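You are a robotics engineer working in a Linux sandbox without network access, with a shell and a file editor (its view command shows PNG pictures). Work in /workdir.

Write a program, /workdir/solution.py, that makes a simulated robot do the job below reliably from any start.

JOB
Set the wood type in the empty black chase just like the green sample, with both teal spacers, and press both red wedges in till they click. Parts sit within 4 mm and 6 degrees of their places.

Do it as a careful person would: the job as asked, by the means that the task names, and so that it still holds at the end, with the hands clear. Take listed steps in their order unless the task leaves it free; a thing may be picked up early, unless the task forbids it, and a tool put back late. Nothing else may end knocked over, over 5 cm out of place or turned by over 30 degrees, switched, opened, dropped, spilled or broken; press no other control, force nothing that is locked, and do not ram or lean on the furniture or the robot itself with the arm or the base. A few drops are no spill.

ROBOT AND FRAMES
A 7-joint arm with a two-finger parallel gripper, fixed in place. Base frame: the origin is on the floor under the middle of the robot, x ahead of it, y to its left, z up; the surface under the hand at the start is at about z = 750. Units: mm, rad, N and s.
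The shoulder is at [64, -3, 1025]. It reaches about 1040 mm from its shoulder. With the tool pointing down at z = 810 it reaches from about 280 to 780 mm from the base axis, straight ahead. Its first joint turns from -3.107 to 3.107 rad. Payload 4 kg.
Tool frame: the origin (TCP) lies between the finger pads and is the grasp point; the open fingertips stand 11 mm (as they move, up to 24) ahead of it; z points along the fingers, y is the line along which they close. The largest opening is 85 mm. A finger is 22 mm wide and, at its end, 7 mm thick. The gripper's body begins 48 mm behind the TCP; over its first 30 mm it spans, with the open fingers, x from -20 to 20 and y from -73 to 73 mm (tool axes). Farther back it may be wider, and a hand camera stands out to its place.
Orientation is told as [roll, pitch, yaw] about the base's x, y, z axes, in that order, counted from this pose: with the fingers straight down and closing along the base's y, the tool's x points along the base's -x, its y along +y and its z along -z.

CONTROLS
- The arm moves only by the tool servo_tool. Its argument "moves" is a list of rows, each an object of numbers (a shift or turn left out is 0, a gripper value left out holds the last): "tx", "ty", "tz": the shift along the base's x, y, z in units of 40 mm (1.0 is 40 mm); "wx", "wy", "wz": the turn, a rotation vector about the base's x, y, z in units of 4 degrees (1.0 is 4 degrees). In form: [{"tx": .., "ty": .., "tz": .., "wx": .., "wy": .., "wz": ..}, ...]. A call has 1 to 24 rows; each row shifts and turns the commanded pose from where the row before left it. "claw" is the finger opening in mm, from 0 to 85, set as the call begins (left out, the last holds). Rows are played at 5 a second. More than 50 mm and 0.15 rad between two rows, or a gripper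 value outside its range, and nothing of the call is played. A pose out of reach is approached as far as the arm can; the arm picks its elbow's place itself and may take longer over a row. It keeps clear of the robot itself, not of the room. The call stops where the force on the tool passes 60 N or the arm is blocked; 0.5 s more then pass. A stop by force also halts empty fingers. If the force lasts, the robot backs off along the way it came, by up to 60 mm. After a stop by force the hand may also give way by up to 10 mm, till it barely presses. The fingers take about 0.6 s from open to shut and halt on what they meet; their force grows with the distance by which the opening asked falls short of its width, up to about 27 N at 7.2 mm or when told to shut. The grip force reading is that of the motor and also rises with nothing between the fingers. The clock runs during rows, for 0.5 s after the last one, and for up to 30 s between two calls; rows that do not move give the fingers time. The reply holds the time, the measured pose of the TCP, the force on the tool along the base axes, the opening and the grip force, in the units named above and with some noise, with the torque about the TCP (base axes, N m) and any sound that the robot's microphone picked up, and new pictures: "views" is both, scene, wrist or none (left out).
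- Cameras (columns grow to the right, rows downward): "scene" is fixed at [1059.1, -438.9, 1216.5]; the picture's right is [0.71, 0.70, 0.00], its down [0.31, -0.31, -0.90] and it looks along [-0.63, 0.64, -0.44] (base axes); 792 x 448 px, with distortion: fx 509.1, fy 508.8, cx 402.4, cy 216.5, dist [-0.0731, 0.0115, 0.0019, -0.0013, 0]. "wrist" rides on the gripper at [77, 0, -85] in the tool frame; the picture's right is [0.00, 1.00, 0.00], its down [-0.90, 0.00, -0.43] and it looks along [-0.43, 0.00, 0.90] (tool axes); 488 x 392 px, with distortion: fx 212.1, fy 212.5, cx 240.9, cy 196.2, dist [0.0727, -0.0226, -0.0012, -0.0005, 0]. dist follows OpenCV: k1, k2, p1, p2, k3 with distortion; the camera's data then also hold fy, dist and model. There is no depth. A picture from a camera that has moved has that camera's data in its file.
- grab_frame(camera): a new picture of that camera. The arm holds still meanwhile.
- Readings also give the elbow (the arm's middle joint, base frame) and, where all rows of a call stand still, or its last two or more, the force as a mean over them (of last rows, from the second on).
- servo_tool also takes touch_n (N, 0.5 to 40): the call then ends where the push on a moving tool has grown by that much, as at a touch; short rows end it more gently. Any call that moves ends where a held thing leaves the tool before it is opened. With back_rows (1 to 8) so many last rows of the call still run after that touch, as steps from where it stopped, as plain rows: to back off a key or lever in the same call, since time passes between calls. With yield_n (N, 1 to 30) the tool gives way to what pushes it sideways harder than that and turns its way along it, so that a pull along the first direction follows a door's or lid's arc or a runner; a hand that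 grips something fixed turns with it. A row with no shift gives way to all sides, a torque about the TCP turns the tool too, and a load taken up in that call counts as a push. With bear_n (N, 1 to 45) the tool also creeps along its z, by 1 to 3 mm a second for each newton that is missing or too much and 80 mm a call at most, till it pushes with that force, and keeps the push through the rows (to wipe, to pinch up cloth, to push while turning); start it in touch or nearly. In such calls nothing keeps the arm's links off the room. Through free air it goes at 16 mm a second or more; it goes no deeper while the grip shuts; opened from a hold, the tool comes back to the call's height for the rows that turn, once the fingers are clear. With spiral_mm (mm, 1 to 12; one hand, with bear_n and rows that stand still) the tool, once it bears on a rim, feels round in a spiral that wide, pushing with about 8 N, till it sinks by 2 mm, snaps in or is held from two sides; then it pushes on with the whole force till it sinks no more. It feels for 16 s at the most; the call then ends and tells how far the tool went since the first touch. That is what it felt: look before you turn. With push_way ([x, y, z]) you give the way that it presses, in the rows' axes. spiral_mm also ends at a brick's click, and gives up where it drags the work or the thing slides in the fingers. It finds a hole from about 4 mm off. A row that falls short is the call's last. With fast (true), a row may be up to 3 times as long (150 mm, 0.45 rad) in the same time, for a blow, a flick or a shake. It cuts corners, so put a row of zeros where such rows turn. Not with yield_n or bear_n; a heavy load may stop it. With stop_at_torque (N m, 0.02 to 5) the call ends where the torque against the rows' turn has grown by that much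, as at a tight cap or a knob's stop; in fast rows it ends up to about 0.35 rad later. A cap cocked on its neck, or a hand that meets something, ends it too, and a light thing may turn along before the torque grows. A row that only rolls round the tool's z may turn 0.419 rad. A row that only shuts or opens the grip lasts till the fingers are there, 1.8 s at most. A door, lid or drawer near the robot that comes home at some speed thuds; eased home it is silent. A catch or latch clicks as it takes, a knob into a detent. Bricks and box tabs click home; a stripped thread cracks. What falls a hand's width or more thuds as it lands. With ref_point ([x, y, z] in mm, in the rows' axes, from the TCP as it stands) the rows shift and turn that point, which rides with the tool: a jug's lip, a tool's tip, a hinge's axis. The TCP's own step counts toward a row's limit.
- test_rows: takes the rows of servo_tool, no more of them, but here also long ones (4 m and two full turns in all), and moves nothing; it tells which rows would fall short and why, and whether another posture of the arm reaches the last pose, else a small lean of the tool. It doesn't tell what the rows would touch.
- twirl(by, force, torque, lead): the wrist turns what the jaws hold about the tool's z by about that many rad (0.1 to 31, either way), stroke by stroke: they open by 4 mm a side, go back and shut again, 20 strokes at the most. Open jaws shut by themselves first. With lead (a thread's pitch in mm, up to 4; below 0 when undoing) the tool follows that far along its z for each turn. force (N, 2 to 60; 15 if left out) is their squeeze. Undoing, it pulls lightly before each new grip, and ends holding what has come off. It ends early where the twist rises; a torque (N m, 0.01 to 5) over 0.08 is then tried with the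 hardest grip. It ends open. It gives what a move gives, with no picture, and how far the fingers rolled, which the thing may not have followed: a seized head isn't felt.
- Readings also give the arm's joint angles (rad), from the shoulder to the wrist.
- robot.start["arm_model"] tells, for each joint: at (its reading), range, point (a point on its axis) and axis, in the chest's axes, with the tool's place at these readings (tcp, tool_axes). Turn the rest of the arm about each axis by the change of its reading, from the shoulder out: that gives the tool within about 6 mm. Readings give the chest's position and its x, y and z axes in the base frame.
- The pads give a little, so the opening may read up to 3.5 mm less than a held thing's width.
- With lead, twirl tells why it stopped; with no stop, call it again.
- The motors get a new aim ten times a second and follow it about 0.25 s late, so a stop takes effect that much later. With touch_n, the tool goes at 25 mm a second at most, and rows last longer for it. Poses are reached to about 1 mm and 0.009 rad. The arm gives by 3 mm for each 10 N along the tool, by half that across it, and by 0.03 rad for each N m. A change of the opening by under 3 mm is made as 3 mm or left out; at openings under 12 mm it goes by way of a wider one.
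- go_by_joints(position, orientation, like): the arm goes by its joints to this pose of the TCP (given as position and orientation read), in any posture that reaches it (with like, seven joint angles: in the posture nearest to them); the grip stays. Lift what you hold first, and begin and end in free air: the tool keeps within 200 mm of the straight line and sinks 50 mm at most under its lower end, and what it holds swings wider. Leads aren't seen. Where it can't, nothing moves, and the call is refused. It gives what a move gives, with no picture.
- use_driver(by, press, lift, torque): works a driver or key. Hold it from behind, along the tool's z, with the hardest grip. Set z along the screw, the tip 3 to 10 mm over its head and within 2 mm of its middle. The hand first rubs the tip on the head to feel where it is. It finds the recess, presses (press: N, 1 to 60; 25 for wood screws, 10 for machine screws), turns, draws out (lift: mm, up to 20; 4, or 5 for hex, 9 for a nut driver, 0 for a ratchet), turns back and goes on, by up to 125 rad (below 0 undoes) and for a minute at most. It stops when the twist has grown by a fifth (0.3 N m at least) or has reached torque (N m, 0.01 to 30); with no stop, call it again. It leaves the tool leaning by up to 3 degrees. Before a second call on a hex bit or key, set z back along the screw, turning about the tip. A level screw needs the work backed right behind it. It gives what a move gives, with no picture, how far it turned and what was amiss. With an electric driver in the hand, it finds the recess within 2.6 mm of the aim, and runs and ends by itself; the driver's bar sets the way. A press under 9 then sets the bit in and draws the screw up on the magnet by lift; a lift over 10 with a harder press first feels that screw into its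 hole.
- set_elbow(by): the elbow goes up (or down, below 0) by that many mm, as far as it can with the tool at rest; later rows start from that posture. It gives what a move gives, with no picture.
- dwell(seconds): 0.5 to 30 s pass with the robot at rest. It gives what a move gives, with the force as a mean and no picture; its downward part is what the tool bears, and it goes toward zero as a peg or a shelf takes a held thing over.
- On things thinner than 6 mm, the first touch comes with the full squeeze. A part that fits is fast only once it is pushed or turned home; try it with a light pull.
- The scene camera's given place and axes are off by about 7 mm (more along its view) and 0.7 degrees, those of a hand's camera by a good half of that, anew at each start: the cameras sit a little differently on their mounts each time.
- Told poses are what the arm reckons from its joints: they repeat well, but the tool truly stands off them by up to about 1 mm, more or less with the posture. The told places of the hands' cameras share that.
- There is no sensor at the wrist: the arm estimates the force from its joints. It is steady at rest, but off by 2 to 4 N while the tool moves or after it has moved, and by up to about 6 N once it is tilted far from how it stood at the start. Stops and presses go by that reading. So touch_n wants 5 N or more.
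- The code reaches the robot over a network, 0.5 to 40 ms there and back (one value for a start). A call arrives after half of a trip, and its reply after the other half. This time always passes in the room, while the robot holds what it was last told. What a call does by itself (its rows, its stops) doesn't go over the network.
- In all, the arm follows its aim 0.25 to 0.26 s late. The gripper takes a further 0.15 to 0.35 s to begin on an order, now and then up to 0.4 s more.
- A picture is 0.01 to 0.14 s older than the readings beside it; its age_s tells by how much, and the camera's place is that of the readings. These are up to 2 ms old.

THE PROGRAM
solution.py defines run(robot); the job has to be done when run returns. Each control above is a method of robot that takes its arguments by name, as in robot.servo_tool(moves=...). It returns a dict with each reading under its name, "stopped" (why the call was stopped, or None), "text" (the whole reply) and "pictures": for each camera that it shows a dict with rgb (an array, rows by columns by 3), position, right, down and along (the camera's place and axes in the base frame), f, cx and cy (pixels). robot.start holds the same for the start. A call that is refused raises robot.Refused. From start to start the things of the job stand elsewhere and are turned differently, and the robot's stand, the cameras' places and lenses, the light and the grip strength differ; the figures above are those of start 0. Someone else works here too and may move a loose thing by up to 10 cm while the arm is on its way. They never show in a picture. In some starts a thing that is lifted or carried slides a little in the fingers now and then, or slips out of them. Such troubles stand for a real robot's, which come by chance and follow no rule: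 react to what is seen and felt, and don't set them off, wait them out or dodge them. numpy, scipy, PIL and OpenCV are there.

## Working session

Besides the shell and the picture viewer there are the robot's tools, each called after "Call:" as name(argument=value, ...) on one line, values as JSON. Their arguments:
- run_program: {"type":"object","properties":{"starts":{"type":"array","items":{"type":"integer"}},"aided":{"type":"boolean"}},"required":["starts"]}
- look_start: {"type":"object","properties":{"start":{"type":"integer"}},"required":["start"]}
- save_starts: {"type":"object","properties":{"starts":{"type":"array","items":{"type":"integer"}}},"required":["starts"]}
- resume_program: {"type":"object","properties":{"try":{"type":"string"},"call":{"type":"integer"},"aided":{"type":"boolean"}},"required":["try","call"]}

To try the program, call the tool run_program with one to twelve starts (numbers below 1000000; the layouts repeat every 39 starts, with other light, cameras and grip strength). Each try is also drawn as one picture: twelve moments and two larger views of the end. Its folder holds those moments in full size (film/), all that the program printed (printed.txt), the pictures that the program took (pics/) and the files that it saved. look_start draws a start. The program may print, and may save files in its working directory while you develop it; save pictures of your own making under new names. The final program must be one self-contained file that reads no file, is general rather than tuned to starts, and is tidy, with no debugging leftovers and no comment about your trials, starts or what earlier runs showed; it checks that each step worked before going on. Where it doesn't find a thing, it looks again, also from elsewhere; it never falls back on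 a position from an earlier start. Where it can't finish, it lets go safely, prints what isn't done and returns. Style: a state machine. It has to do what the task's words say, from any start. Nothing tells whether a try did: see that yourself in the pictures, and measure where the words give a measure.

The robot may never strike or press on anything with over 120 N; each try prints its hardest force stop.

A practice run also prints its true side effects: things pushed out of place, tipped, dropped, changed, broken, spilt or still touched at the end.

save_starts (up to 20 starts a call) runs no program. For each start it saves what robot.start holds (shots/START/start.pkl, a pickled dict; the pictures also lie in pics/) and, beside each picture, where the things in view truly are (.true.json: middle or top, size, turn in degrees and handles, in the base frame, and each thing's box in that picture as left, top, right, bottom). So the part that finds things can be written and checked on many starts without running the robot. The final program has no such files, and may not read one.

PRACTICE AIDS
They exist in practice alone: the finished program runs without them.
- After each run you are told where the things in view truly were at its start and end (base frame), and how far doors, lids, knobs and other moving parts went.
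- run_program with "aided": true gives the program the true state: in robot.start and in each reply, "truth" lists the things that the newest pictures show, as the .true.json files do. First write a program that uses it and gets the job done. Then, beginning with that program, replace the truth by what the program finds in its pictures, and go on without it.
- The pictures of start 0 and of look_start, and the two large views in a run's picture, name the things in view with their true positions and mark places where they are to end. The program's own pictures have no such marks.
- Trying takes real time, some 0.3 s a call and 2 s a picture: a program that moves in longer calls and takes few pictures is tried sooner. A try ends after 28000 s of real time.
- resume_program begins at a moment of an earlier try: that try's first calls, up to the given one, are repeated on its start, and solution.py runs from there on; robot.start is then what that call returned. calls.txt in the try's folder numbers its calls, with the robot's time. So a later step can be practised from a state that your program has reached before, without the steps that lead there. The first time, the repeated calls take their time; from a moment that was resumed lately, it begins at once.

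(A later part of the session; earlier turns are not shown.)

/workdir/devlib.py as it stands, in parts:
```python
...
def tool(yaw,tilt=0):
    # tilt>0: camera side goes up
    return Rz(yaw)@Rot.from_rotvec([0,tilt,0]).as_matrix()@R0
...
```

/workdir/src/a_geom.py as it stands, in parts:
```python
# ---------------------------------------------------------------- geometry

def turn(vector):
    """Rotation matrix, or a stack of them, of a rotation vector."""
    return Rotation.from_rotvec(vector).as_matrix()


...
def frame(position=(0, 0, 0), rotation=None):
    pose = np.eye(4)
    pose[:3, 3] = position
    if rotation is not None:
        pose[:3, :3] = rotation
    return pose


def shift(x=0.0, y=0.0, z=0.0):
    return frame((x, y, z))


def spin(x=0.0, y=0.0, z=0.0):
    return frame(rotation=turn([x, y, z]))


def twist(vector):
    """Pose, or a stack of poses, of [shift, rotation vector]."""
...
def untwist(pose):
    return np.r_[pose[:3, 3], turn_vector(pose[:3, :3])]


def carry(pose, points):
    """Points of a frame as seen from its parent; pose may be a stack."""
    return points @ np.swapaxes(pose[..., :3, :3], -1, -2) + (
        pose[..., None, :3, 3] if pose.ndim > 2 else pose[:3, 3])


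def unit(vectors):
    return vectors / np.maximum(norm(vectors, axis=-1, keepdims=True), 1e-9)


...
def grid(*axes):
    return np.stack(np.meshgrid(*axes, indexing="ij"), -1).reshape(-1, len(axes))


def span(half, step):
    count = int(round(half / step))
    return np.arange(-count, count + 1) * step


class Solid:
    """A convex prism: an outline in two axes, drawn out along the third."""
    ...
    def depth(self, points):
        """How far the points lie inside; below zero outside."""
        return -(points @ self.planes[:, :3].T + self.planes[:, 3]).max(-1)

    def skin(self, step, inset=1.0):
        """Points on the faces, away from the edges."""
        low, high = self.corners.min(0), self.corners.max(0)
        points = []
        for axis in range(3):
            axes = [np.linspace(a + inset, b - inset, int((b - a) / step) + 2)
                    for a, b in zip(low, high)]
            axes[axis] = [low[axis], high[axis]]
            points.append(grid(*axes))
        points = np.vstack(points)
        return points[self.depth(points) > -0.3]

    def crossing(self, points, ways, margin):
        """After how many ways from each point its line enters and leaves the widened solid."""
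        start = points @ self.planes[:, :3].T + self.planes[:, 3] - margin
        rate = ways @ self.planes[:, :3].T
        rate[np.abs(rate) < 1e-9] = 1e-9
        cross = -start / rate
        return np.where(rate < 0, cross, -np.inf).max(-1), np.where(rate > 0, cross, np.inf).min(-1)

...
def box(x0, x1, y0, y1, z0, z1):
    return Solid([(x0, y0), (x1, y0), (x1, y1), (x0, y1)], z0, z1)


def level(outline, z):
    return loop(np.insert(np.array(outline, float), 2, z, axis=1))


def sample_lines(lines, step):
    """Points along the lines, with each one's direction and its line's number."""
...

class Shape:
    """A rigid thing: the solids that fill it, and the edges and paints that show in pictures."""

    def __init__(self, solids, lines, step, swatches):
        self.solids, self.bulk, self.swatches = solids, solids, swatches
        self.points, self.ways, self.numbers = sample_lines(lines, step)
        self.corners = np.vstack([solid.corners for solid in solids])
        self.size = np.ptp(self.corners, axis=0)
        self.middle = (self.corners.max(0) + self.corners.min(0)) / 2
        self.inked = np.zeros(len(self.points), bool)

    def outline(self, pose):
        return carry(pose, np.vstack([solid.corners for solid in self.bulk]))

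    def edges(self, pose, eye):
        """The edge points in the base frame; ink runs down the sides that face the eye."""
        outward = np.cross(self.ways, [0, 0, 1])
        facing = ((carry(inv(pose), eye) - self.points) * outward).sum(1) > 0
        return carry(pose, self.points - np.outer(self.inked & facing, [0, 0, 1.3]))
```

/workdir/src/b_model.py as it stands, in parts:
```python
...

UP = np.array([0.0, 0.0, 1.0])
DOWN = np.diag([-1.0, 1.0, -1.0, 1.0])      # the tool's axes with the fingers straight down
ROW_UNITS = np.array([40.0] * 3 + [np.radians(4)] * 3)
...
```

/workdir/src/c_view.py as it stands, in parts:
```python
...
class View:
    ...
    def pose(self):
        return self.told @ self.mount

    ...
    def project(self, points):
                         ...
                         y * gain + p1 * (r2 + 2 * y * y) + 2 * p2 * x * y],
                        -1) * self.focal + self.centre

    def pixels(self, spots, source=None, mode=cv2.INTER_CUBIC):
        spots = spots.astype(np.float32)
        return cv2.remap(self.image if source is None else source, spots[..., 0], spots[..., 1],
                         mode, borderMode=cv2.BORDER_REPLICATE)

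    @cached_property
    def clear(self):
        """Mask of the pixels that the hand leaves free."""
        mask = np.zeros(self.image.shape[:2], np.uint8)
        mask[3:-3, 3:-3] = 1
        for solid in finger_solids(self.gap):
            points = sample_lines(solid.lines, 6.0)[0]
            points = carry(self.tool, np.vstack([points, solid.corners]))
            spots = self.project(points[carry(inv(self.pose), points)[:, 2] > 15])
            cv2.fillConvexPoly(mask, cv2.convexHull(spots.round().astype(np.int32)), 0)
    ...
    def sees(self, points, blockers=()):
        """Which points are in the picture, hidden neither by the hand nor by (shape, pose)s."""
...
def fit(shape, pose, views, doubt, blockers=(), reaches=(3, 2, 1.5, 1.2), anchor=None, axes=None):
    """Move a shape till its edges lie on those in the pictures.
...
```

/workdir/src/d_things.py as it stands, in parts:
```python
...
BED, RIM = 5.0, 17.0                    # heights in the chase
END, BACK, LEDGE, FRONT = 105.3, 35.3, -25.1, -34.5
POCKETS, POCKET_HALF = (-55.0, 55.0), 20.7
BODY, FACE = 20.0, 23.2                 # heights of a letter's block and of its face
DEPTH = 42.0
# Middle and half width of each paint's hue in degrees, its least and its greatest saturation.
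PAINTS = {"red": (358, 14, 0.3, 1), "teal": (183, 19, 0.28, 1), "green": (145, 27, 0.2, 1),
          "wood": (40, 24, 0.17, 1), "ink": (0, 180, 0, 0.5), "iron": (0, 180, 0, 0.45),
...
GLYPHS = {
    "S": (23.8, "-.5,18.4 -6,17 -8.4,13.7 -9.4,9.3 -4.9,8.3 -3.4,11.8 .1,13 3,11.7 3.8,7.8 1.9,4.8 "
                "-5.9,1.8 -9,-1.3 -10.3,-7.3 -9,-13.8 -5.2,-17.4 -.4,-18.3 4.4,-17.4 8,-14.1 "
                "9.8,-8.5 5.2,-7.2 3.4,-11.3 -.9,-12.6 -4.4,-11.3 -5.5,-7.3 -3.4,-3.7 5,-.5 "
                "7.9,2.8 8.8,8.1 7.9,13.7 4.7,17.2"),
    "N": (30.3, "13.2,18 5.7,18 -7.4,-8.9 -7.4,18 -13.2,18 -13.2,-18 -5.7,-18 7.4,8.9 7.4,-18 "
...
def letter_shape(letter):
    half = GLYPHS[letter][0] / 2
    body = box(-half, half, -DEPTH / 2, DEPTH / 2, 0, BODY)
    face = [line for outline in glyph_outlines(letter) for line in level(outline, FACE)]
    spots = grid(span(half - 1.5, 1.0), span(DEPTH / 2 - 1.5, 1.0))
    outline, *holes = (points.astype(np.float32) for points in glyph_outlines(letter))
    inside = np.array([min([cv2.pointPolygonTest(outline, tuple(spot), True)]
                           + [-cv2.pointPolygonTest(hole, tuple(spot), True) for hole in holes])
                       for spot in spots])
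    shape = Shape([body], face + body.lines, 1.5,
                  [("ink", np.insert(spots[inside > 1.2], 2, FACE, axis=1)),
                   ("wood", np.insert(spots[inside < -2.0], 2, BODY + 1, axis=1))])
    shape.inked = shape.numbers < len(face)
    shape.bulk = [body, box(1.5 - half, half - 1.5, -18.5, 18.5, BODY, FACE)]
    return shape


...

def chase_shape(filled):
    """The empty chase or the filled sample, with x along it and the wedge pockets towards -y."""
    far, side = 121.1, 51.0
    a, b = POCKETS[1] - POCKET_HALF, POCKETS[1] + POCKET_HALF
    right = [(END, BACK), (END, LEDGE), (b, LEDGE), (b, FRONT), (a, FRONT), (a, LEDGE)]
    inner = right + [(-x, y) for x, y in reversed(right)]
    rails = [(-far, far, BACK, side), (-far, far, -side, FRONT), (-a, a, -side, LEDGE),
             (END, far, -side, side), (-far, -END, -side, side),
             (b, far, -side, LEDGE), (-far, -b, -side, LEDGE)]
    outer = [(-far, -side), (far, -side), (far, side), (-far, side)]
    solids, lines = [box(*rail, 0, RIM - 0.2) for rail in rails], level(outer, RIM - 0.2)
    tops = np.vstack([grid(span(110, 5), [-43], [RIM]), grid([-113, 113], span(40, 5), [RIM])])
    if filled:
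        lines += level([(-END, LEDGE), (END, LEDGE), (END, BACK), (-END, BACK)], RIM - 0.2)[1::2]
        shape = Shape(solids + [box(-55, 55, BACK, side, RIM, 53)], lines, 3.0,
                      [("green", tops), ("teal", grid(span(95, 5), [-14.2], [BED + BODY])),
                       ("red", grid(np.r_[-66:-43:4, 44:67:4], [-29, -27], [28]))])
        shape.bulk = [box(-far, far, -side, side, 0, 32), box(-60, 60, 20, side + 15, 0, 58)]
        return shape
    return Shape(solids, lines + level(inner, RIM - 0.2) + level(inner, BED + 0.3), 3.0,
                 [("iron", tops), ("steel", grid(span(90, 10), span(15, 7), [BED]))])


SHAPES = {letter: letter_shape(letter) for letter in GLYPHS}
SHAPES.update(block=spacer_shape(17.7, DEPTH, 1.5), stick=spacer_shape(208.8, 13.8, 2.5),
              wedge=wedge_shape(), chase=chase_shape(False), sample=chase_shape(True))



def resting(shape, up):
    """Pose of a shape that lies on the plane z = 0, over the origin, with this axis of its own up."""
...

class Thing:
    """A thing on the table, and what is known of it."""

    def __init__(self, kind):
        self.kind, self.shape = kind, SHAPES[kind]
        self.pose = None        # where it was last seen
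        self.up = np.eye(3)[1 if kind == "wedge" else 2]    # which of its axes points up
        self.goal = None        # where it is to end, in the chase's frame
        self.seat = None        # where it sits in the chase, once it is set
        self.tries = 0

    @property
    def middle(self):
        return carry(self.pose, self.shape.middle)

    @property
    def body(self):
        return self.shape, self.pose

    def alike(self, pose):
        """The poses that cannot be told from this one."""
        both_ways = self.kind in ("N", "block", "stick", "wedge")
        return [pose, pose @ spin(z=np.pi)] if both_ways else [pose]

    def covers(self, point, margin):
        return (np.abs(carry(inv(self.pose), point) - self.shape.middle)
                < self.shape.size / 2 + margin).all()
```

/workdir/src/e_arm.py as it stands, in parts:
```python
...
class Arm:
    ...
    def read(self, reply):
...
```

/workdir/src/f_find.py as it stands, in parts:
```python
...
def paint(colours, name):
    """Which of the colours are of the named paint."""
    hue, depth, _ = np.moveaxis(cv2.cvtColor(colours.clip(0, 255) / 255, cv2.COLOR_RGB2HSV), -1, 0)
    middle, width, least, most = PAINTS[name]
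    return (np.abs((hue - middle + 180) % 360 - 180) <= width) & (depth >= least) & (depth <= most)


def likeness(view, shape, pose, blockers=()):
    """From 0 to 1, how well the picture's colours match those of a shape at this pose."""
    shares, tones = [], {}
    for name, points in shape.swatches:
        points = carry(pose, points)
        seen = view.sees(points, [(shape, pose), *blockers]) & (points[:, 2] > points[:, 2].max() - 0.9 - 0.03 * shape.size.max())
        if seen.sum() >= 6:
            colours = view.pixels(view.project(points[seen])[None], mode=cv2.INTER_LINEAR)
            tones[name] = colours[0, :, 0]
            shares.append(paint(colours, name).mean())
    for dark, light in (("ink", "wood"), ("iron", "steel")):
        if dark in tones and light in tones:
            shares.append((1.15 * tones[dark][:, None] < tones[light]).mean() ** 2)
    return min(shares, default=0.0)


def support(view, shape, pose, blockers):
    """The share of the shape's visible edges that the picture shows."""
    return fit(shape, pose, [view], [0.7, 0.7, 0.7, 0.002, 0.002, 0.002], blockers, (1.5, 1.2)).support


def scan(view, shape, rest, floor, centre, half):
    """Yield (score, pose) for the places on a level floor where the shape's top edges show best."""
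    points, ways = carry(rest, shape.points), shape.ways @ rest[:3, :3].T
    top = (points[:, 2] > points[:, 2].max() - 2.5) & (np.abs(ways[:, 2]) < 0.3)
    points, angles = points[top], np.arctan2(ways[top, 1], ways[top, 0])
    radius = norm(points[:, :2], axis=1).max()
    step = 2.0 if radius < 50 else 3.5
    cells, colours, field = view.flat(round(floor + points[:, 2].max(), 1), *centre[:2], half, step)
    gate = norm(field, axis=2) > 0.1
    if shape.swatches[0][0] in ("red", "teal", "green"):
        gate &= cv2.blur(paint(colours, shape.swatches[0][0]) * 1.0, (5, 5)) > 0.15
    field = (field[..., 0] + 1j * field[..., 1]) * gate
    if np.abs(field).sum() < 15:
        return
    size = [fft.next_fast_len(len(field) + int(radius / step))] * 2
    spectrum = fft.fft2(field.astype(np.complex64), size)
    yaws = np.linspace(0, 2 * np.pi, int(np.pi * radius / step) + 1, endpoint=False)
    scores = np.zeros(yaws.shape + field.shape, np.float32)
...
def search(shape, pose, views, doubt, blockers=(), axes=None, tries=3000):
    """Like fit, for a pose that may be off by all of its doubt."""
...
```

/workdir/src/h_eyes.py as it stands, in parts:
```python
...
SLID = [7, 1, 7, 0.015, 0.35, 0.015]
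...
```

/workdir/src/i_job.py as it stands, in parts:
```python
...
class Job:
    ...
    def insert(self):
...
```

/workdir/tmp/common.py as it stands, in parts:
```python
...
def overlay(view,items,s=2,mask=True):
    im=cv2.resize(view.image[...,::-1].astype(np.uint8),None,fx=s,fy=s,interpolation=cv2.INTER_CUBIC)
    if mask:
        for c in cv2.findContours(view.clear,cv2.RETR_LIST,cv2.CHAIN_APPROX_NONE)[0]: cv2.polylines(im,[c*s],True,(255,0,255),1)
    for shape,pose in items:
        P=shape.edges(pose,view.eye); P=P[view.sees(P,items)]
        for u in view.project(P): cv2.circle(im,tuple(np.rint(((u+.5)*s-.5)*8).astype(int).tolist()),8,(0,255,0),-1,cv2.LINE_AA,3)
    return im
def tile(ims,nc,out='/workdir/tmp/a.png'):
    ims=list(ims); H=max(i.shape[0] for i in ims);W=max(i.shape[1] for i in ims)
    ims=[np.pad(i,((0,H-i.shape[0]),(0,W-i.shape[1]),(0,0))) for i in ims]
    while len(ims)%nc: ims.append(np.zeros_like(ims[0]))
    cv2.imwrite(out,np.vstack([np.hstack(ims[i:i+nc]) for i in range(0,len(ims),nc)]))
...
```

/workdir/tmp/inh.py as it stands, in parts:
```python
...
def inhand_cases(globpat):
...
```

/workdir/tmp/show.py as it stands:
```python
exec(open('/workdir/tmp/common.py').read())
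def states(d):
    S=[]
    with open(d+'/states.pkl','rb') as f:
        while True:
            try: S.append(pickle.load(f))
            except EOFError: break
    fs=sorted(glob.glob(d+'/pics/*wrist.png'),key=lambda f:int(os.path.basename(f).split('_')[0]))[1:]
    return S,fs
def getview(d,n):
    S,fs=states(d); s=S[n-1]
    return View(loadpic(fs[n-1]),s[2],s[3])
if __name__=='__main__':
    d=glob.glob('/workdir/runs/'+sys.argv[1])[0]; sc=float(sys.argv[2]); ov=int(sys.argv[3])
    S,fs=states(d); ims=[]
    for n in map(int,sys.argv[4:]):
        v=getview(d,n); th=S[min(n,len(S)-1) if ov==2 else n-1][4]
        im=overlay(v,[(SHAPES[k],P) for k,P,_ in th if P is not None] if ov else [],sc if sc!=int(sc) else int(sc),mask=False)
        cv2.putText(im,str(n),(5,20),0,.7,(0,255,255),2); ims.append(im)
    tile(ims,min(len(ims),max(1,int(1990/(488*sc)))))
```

View /workdir/tmp/a.png

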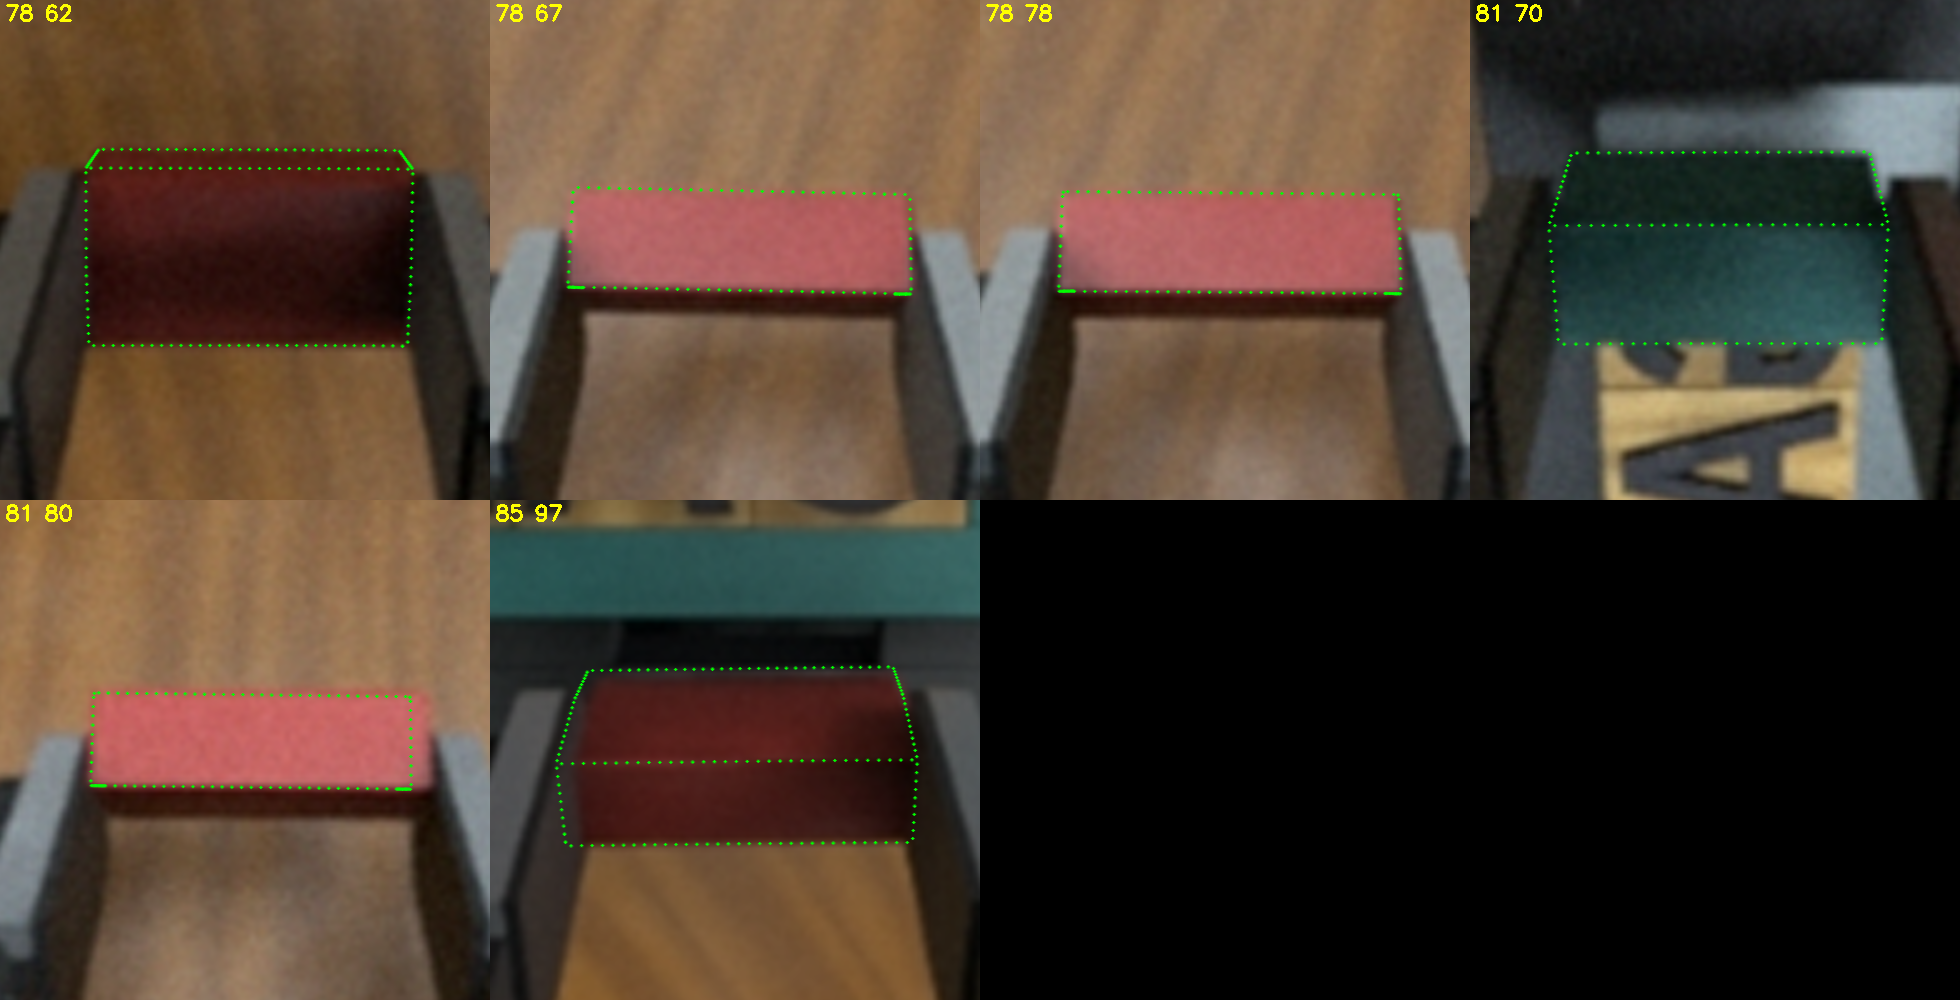

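```bash
cd /workdir && sed -i 's/np.outer(self.inked \& facing, \[0, 0, 1.3\])/np.outer(self.inked \& facing, [0, 0, 2.2])/' src/a_geom.py && sed -i 's/BODY, FACE = 20.0, 23.2 /BODY, FACE = 20.0, 23.0 /; s/"teal": (183, 19, 0.28, 1)/"teal": (179, 23, 0.25, 1)/' src/d_things.py && cat > tmp/inh4.py <<'E'
exec(open('/workdir/tmp/inh.py').read().split("if __name__=='__main__':\n    C=")[0])
C=[c for c in inhand_cases('01[345]*') if c[2] in [*GLYPHS,'stick']]
E=[]
for d,n,k,v,P in C:
    ax=frame(carry(P,SHAPES[k].middle),v.tool[:3,:3])
    doubt = np.array(SLID) * [1, 1, 1, 1, min(1, 70 / SHAPES[k].size[0]), 1]
    f=search(SHAPES[k],P,[v],doubt,axes=ax,tries=6000)
    e=(untwist(inv(ax)@f.pose@inv(P)@ax)*[1,1,1,57.3,57.3,57.3]).round(1)
    if abs(e[2])>2.5 or abs(e[4])>3 or abs(e[0])>2.5 or k=='stick' or f.support<.7: print(d[-2:],n,k,round(f.support,2),e)
    E.append(e)
print(len(E),np.median(E,0),np.percentile(E,[10,90],axis=0))
E
python tmp/inh4.py
```

```text
Traceback (most recent call last):
  File "/workdir/tmp/inh4.py", line 2, in <module>
    C=[c for c in inhand_cases('01[345]*') if c[2] in [*GLYPHS,'stick']]
                  ~~~~~~~~~~~~^^^^^^^^^^^^
  File "<string>", line 5, in inhand_cases
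  File "<string>", line 4, in states
FileNotFoundError: [Errno 2] No such file or directory: '/workdir/runs/014_start41/states.pkl'
```

```bash
cd /workdir && sed -i "s/01\[345\]\*/015*/" tmp/inh4.py && python tmp/inh4.py
```

```text
78 40 R 0.79 [ 1.1  0.4  4.1 -0.5 -2.7 -0.4]
78 56 stick 0.72 [  1.3   0.5 -14.9  -0.1 -12.    1.7]
79 37 E 0.76 [-2.9  0.5  0.  -0.9  4.3 -0. ]
79 49 D 0.73 [-1.6  0.5  3.8 -0.3  6.  -0.1]
79 77 stick 0.89 [-1.   0.   0.3 -0.  -0.5  0.2]
80 36 R 0.91 [ 0.1  0.3  1.   0.1  3.4 -0. ]
81 24 N 0.75 [-3.8  0.9  0.8  0.   1.1  1.8]
81 44 D 0.9 [-1.2  1.1  4.3 -0.2 -0.3  0. ]
81 74 stick 0.8 [-1.8  0.8 -1.3  0.1 -1.1  0.2]
82 78 stick 0.79 [-0.3  1.6  0.8  0.2  0.3 -0.4]
84 20 S 0.92 [-1.2 -0.1  2.8 -0.1  1.9 -0.1]
84 36 E 0.75 [-1.6 -0.1 -0.3  0.1  3.1  0. ]
84 39 E 0.68 [-0.8 -0.2 -1.3  0.7 -0.5 -0.1]
84 51 E 0.88 [-0.9 -0.1  3.5 -0.   1.5  0.1]
85 54 G 0.85 [-0.6  0.8  2.8  0.   0.3 -0.1]
85 62 stick 0.89 [0.3 0.7 1.8 0.1 2.7 0.2]
86 24 N 0.57 [-0.5  0.4 -2.3  0.1 -4.9 -0.4]
86 56 stick 0.77 [ 0.9  0.5 -1.7  0.1 -2.3 -0.2]
87 28 E 0.74 [-0.8  1.1 -0.7  0.6  3.1 -0. ]
87 60 stick 0.94 [-0.5  0.9  2.5  0.1  0.2 -0.1]
87 64 stick 0.95 [ 0.9  0.8  0.6  0.1 -0.4 -0.1]
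88 47 G 0.83 [-2.5  0.4  3.1  0.3  3.2  0.3]
88 59 stick 0.94 [ 1.3  0.4  0.5  0.1 -0.5  0.3]
89 78 R 0.84 [-1.  -0.   2.7 -0.1 -0.4  0.1]
89 94 stick 0.94 [ 0.1 -0.2  0.8 -0.   1.2  0.2]
129 [-0.6  0.4 -0.4  0.   0.1  0. ] [[-1.6  -0.1  -1.7  -0.4  -0.92 -0.6 ]
 [ 0.74  1.3   1.82  0.5   1.96  1.32]]
```

```bash
cd /workdir && for k in wedge stick block; do grep -h "^seat $k" runs/015*/debug.txt | cut -d' ' -f3- | tr '\n' ' '; echo; done; grep -h "^seat [A-Z]" runs/015*/debug.txt | tr -d '[]' | awk '{for(i=3;i<=8;i++){if($i>mx[i])mx[i]=$i; if($i<mn[i])mn[i]=$i}} END{for(i=3;i<=8;i++) printf "%s..%s ",mn[i],mx[i]; print NR}'; for s in 87 85 89; do grep -B9 "met something" runs/015_start$s/debug.txt | grep "leg\|in_hand\|drop\|TROUBLE" | cut -c1-110; done
```

```text
[0.5 -0.3 1.0 -0.2 0.3 -0.3] [-0.8 -0.8 1.0 -0.1 0.0 -0.2] [0.3 0.3 1.0 -0.3 0.1 -0.7] [-0.1 -0.1 1.0 -0.1 0.0 -0.3] [0.3 -0.2 1.0 -0.3 0.2 -0.8] [1.3 0.3 1.0 -0.2 -0.0 1.0] [-0.5 -0.9 0.6 -1.7 0.5 -0.2] [-0.4 -1.3 0.0 -1.8 0.2 -0.0] [1.0 -0.1 1.0 -0.1 -0.0 -0.6] [-0.2 0.7 1.0 -0.2 -0.1 1.7] [0.3 -0.1 1.0 -0.1 0.2 -0.1] [-0.2 0.0 1.0 -0.2 -0.1 0.0] 
[0.2 -2.1 0.0 0.0 0.1 0.3] [0.6 -0.9 -0.1 -0.0 -0.4 -0.0] [0.1 -0.4 0.0 0.0 -0.1 -0.0] [-0.3 -1.3 -0.1 -0.0 -0.2 0.1] [-0.4 -0.8 0.1 0.0 -0.0 -0.0] [0.2 -1.5 -0.1 -0.0 0.2 0.6] [-0.0 -0.1 -0.0 -0.0 -0.2 0.3] 
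[1.8 0.1 0.0 -0.0 0.0 -0.3] [-0.1 -0.4 -0.0 -0.1 -0.1 0.1] [1.2 -0.1 -0.2 0.8 0.9 -0.7] [1.7 -0.3 0.0 -0.1 0.1 0.2] [1.1 -0.3 -0.0 0.0 -0.1 -0.1] [-0.3 -0.6 -0.0 0.1 -0.0 0.4] [1.6 -0.6 -0.0 0.0 -0.0 0.2] [1.0 -0.6 0.0 -0.1 0.0 0.2] [-0.4 -0.7 -0.0 -0.1 -0.1 -0.0] [-1.0 -0.3 1.1 0.6 -0.4 0.0] 
-1.0..2.9 -1.3..0.3 -0.1..1.2 -1.0..0.1 -2.0..0.2 -1.3..1.2 76
in_hand stick SLID 0.84 0.95 150 [-0.0 1.4 0.4 0.1 -0.6 -0.2] [-1.0 1.3 3.5 0.1 0.3 -0.1]
drop 6.31
leg [2.8 -0.9 20.1 -0.1 -2.0 0.2] [-0.3 0.6 -7.3] None [-1.8 0.5 2.6]
TROUBLE the stick met something on its way in
in_hand wedge SLID 0.65 0.78 159 [-0.6 0.9 0.1 0.0 -0.1 -0.1] [1.0 0.4 -1.3 0.3 4.6 -0.0]
drop 8.44
leg [2.5 -1.0 16.6 0.3 -8.7 -0.3] [-1.4 0.6 -3.6] None [-1.0 0.9 2.8]
TROUBLE the wedge met something on its way in
in_hand wedge SLID 0.77 0.87 159 [-0.4 -0.4 0.4 -0.0 -0.8 0.1] [-1.4 -0.4 2.0 -0.5 -1.1 0.4]
drop 4.15
leg [2.8 -0.4 23.3 0.1 -9.0 -0.3] [-0.3 1.5 -10.4] None [-1.6 0.6 2.9]
TROUBLE the wedge met something on its way in
```

```bash
cd /workdir && cp -r src src_v15 && python - <<'E'
import re
def sub(f,a,b):
    s=open('src/'+f).read(); assert s.count(a)==1,(f,a,s.count(a)); open('src/'+f,'w').write(s.replace(a,b))
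# ---- geometry
s=open('src/a_geom.py').read()
i=s.index('    def skin('); j=s.index('    def crossing(')
s=s[:i]+'''    def skin(self, step):
        """Yield the normal of each face that is square to an axis, with points on that face."""
        low, high = self.corners.min(0), self.corners.max(0)
        for axis, (sign, end) in product(range(3), ((-1, low), (1, high))):
            axes = [np.linspace(a + 1.5, b - 1.5, int((b - a) / step) + 2)
                    for a, b in zip(low, high)]
            axes[axis] = [end[axis]]
            points = grid(*axes)
            yield sign * np.eye(3)[axis], points[self.depth(points) > -1.0]

'''+s[j:]
i=s.index('class Shape:')
s=s[:i]+'''class Shape:
    """A rigid thing: its solids, the bulk to keep clear of, and the edges and paints that show.

    A swatch is the name of a paint, a face's normal and points of that paint on the face.
    """

    def __init__(self, solids, lines, step, swatches, bulk=None, inked=0):
        self.solids, self.bulk, self.swatches = solids, bulk or solids, swatches
        self.paint = swatches[0][0]
        self.points, self.ways, self.numbers = sample_lines(lines, step)
        self.inked = self.numbers < inked
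        self.corners = np.vstack([solid.corners for solid in self.bulk])
        self.size = np.ptp(self.corners, axis=0)
        self.middle = (self.corners.max(0) + self.corners.min(0)) / 2
        self.radius = norm(self.size) / 2

    def outline(self, pose):
        return carry(pose, self.corners)

    def edges(self, pose, eye):
        """The edge points in the base frame; ink runs down the sides that face the eye."""
        outward = np.cross(self.ways, UP)
        facing = ((carry(inv(pose), eye) - self.points) * outward).sum(1) > 0
        return carry(pose, self.points - np.outer(self.inked & facing, 2.2 * UP))
'''
s=s.replace('''geometry

def turn(vector):''','''geometry

UP = np.array([0.0, 0.0, 1.0])


def turn(vector):''')
open('src/a_geom.py','w').write(s)
sub('b_model.py','UP = np.array([0.0, 0.0, 1.0])\n','')
# ---- things
s=open('src/d_things.py').read()
i=s.index('    shape = Shape([body], face + body.lines'); j=s.index('def chase_shape')
s=s[:i]+'''    swatches = [("ink", UP, np.insert(spots[inside > 1.2], 2, FACE, axis=1)),
                ("wood", UP, np.insert(spots[inside < -2.0], 2, BODY + 1, axis=1))]
    swatches += [("wood", normal, points) for normal, points in body.skin(3.0) if normal[2] < 1]
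    relief = box(1.5 - half, half - 1.5, -18.5, 18.5, BODY, FACE)
    return Shape([body], face + body.lines, 1.5, swatches, [body, relief], inked=len(face))


def spacer_shape(length, width, step):
    body = box(-length / 2, length / 2, -width / 2, width / 2, 0, BODY)
    return Shape([body], body.lines, step, [("teal", *face) for face in body.skin(4.0)])


def wedge_shape():
    """A wedge standing on its thin edge."""
    body = Solid([(-3.7, 0), (3.7, 0), (5.75, 10), (5.75, 22.8), (-5.75, 22.8), (-5.75, 10)],
                 -19.87, 19.87, axis=0)
    lines = [(a, b) for a, b in body.lines if not a[2] == b[2] == 10 or a[0] == b[0]]
    return Shape([body], lines, 1.2, [("red", *face) for face in body.skin(3.0)])


'''+s[j:]
i=s.index('    if filled:'); j=s.index('SHAPES = {')
s=s[:i]+'''    if filled:
        lines += level([(-END, LEDGE), (END, LEDGE), (END, BACK), (-END, BACK)], RIM - 0.2)[1::2]
        swatches = [("green", UP, tops), ("teal", UP, grid(span(95, 5), [-14.2], [BED + BODY])),
                    ("red", UP, grid(np.r_[-66:-43:4, 44:67:4], [-29, -27], [28]))]
        return Shape(solids + [box(-55, 55, BACK, side, RIM, 53)], lines, 3.0, swatches,
                     [box(-far, far, -side, side, 0, 32), box(-60, 60, 20, side + 15, 0, 58)])
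    return Shape(solids, lines + level(inner, RIM - 0.2) + level(inner, BED + 0.3), 3.0,
                 [("iron", UP, tops), ("steel", UP, grid(span(90, 10), span(15, 7), [BED]))])


'''+s[j:]
s=s.replace('chase_shape(True))\n\n\n\n','chase_shape(True))\n\n\n')
i=s.index('class Thing:')
s=s[:i]+'''def about_middle(shape, pose, axis):
    """The pose turned by 180 degrees about one of the shape's own axes through its middle."""
    return pose @ frame(shape.middle) @ spin(*np.pi * axis) @ frame(-shape.middle)


class Thing:
    """A thing on the table, and what is known of it."""

    def __init__(self, kind):
        self.kind, self.shape = kind, SHAPES[kind]
        self.spacer = self.shape.paint == "teal"
        self.pose = None        # where it was last seen
        self.up = np.eye(3)[1 if kind == "wedge" else 2]    # which of its axes points up
        self.goal = None        # where it is to end, in the chase's frame
        self.seat = None        # where it sits in the chase, once it is set
        self.tries = 0

    @property
    def middle(self):
        return carry(self.pose, self.shape.middle)

    @property
    def top(self):
        return self.shape.outline(self.pose)[:, 2].max()

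    @property
    def body(self):
        return self.shape, self.pose

    @property
    def faces(self):
        """The axes that may point up after a fall, without those that look alike."""
        x, y, z = np.eye(3)
        return {"stick": [z, y], "block": [z, x, y], "wedge": [y, z, -z, x]}.get(
            self.kind, [z, x, -x, y, -y, -z])

    def flips(self, up):
        """How many quarter turns set the thing upright when this axis of it points up."""
        if up[2] > 0 or (self.spacer and up[2]):
            return 0
        return 2 if up[2] or (self.kind == "stick" and up[1]) else 1

    def alike(self, pose):
        """The upright poses that cannot be told from this one."""
        both_ways = self.kind in ("N", "block", "stick", "wedge")
        return [pose, pose @ spin(z=np.pi)] if both_ways else [pose]

    def covers(self, point, margin):
        return (np.abs(carry(inv(self.pose), point) - self.shape.middle)
                < self.shape.size / 2 + margin).all()
'''
open('src/d_things.py','w').write(s)
# ---- finding
s=open('src/f_find.py').read()
i=s.index('def likeness('); j=s.index('def support(')
s=s[:i]+'''def likeness(view, shape, pose, blockers=()):
    """From 0 to 1, how well the picture's colours match the upper faces of a shape at this pose."""
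    shares, tones = [], {}
    for name, normal, points in shape.swatches:
        if pose[2, :3] @ normal > 0.6:
            points = carry(pose, points)
            points = points[view.sees(points, [(shape, pose), *blockers])]
            if len(points) >= 6:
                colours = view.colours(points)
                tones.setdefault(name, colours[0, :, 0])
                shares.append(paint(colours, name).mean())
    for dark, light in (("ink", "wood"), ("iron", "steel")):
        if dark in tones and light in tones:
            shares.append((1.15 * tones[dark][:, None] < tones[light]).mean() ** 2)
    return min(shares, default=0.0)


def silhouette(view, shape, pose, blockers=()):
    """Up to 1, how well a shape of one vivid paint fills its outline in the picture and no more."""
    if shape.paint not in ("red", "teal"):
        return 1.0
    eye = carry(inv(pose), view.eye)
    rays = shape.points - eye
    aside = unit(np.cross(shape.ways, rays)) * 2.2 * norm(rays, axis=1)[:, None] / view.focal[0]
    probes = np.vstack([shape.points + aside, shape.points - aside])
    enter, leave = shape.solids[0].crossing(probes, probes - eye, 0)
    seen = view.sees(carry(pose, probes), blockers)
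    inside, outside = seen & (enter < leave), seen & (enter >= leave)
    if min(inside.sum(), outside.sum()) < 5:
        return 0.5
    painted = paint(view.colours(carry(pose, probes)), shape.paint)[0]
    return painted[inside].mean() - painted[outside].mean()


'''+s[j:]
s=s.replace('shape.swatches[0][0]','shape.paint')
open('src/f_find.py','w').write(s)
sub('c_view.py','''    @cached_property
    def clear(self):''','''    def colours(self, points):
        """The picture's colours at the points, as an image of one row."""
        return self.pixels(self.project(points)[None], mode=cv2.INTER_LINEAR)

    @cached_property
    def clear(self):''')
E
cat > tmp/inh5.py <<'E'
exec(open('/workdir/tmp/inh.py').read().split("if __name__=='__main__':\n    C=")[0])
C=[c for c in inhand_cases('015*') if c[2] in sys.argv[1].split(',') or (sys.argv[1]=='L' and c[2] in GLYPHS)]
E=[];t0=time.time()
for d,n,k,v,P in C:
    shape=SHAPES[k]
    ax=frame(carry(P,shape.middle),v.tool[:3,:3])
    best=[]
    pit=min(1,35/shape.radius)
    for sink,along,pitch in product((0,3,6,10),(0,-2.5,2.5),(0,-.12,.12)):
        st=shift(z=-sink)@ax@twist([along,0,0,0,pitch*pit,0])@inv(ax)@P
        f=fit(shape,st,[v],[1,.7,.7,.01,.02*pit,.01],axes=ax,reaches=(2.5,1.5,1.2))
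        e=untwist(inv(ax)@f.pose@inv(P)@ax)
        dz=(carry(f.pose,shape.middle)-ax[:3,3])[2]
        sil=silhouette(v,shape,f.pose)
        pen=0.015*norm(e[:3])+0.02*max(dz,0)+0.5*abs(e[4])/pit
        best.append((f.support+sil-pen,f.support,sil,e*[1,1,1,57.3,57.3,57.3]))
    b=max(best,key=lambda b:b[0]); e=b[3].round(1)
    if abs(e[2])>2.5 or abs(e[4])>3 or abs(e[0])>2.5 or b[1]<.7 or b[2]<.7: print(d[-2:],n,k,round(b[1],2),round(b[2],2),e)
    E.append(np.r_[e,b[1],b[2]])
print(len(E),np.median(E,0),'\n',np.percentile(E,[10,90],axis=0),(time.time()-t0)/len(E))
E
python tmp/inh5.py wedge,block,stick; python tmp/inh5.py L
```

```text
78 52 block 0.8 0.81 [-2.6  0.1  2.7 -0.   0.7 -0.2]
78 56 stick 0.4 0.22 [ 0.1  0.1  0.1  0.  -0.   0.4]
78 62 wedge 0.84 0.91 [-2.8  0.6  0.6 -1.1  0.5  1.5]
78 67 wedge 0.8 0.91 [ 0.3 -0.2 -0.1  0.7  6.6 -1. ]
78 72 wedge 0.94 0.66 [-0.5 -0.1  0.3 -0.1  1.1  0.7]
78 78 wedge 0.8 0.89 [ 0.1 -0.2 -0.1  0.9  6.9 -1.2]
78 83 wedge 0.94 0.55 [-1.1 -0.   0.5  0.   1.6  0.5]
79 77 stick 0.82 0.57 [-0.   0.   0.3  0.  -0.1  0.2]
79 88 wedge 0.79 0.94 [-0.5 -0.3  2.1  1.2  6.7 -1.7]
79 106 wedge 0.96 0.85 [-1.1  0.2  1.2  0.1  6.7 -0.1]
81 70 block 0.71 0.86 [-2.1  0.6  3.9 -0.4  0.4  0.7]
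81 96 wedge 0.91 0.72 [-0.9  0.3  0.5  1.5  3.3 -1.8]
81 101 wedge 0.93 0.66 [-0.4  0.7 -0.1 -0.2  0.5  0.4]
82 78 stick 0.76 0.63 [-0.6  1.5 -0.   0.2  2.2 -0.5]
85 76 wedge 0.56 0.9 [ 1.3  1.  -0.3 -0.5  7.6  0.7]
86 52 block 0.78 0.8 [-1.5  0.4  2.7  0.5 -0.5 -0.6]
87 56 block 0.75 0.69 [ 0.1  1.  -0.8  0.1  0.  -0. ]
87 60 stick 0.91 0.58 [-0.   0.9  1.4  0.1 -0.1 -0.1]
87 64 stick 0.95 0.48 [ 0.8  0.8  0.4  0.1 -0.2 -0.1]
87 70 wedge 0.93 0.85 [-0.8  1.5  3.   0.2  0.2 -0.3]
88 51 block 0.93 0.79 [-2.3  0.5  1.  -0.8  3.6  1.2]
88 59 stick 0.94 0.49 [1.5 0.5 2.1 0.  0.1 0.3]
88 81 wedge 0.93 0.8 [-1.2  0.3  1.5  0.5  6.4 -0.5]
89 94 stick 0.93 0.49 [ 0.  -0.2 -0.  -0.   0.2  0.2]
89 100 wedge 0.95 0.64 [-0.5 -0.6  0.6  1.4  1.9 -1.9]
89 122 wedge 0.85 0.84 [ 0.7 -0.5  0.6  0.8  5.7 -1.3]
56 [-0.5    0.4    0.35  -0.05   0.4    0.35   0.902  0.84 ] 
 [[-2.1   -0.2   -0.2   -0.65  -0.55  -1.25   0.77   0.573]
 [ 0.7    0.95   2.15   0.85   6.05   1.2    0.956  0.948]] 0.1971604142870222
78 40 R 0.85 1.0 [ 1.5  0.2  3.3 -0.2 -3.4 -0.1]
79 37 E 0.75 1.0 [-2.8  0.5 -0.1 -0.7  3.   0.2]
79 49 D 0.73 1.0 [-1.7  0.4  3.6 -0.2  5.1 -0.1]
81 24 N 0.69 1.0 [-3.6  0.9  0.5 -0.3  0.9  1.2]
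81 44 D 0.9 1.0 [-1.5  1.1  4.8 -0.1 -0.2  0. ]
82 24 N 0.7 1.0 [ 1.1  1.3 -1.2  0.4  1.5 -0.4]
84 20 S 0.95 1.0 [-1.3 -0.1  2.8 -0.2  1.   0. ]
84 39 E 0.75 1.0 [-1.7 -0.1 -0.   0.2  3.8 -0. ]
84 51 E 0.86 1.0 [-1.  -0.   3.6 -0.   1.6  0.1]
85 28 E 0.73 1.0 [-2.9  0.7  2.7 -0.2 -1.5  0.6]
87 28 E 0.74 1.0 [-1.   1.2 -0.4  0.5  3.5 -0.1]
88 31 E 0.94 1.0 [-0.5  0.5  2.  -0.2 -4.9  0.2]
88 47 G 0.87 1.0 [-2.6  0.4  3.   0.2  2.6  0. ]
119 [-0.9    0.4   -0.1    0.     0.1    0.     0.853  1.   ] 
 [[-1.82  -0.    -0.92  -0.4   -1.14  -0.4    0.751  1.   ]
 [ 0.4    1.3    2.04   0.4    2.14   1.     0.918  1.   ]] 0.2186893935964889
```

```bash
cd /workdir && cat > tmp/inh6.py <<'E'
exec(open('/workdir/tmp/inh.py').read().split("if __name__=='__main__':\n    C=")[0])
want=[tuple(a.split(':')) for a in sys.argv[1:]]
C=[c for s in sorted({w[0] for w in want}) for c in inhand_cases('015*'+s) if (s,str(c[1])) in want]
ims=[]
for d,n,k,v,P in C:
    shape=SHAPES[k]; sc=3
    im=overlay(v,[(shape,P)],sc,mask=False)
    m=cv2.resize(paint(v.image,shape.paint).astype(np.uint8),None,fx=sc,fy=sc,interpolation=cv2.INTER_NEAREST)
    im2=(255*(cv2.resize(v.image[...,::-1],None,fx=sc,fy=sc).clip(0,255)/255)**.6).astype(np.uint8); im2[m>0]=(255,0,255)
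    sl=np.s_[130*sc:330*sc,186*sc:296*sc]
    o=np.vstack([im[sl],im2[sl]]); cv2.putText(o,d[-2:]+' %d'%n,(5,20),0,.7,(0,255,255),2); ims.append(o)
tile(ims,6)
E
python tmp/inh6.py 78:56 87:64 78:83 78:67 85:76 79:106
```

```text
(no output)
```

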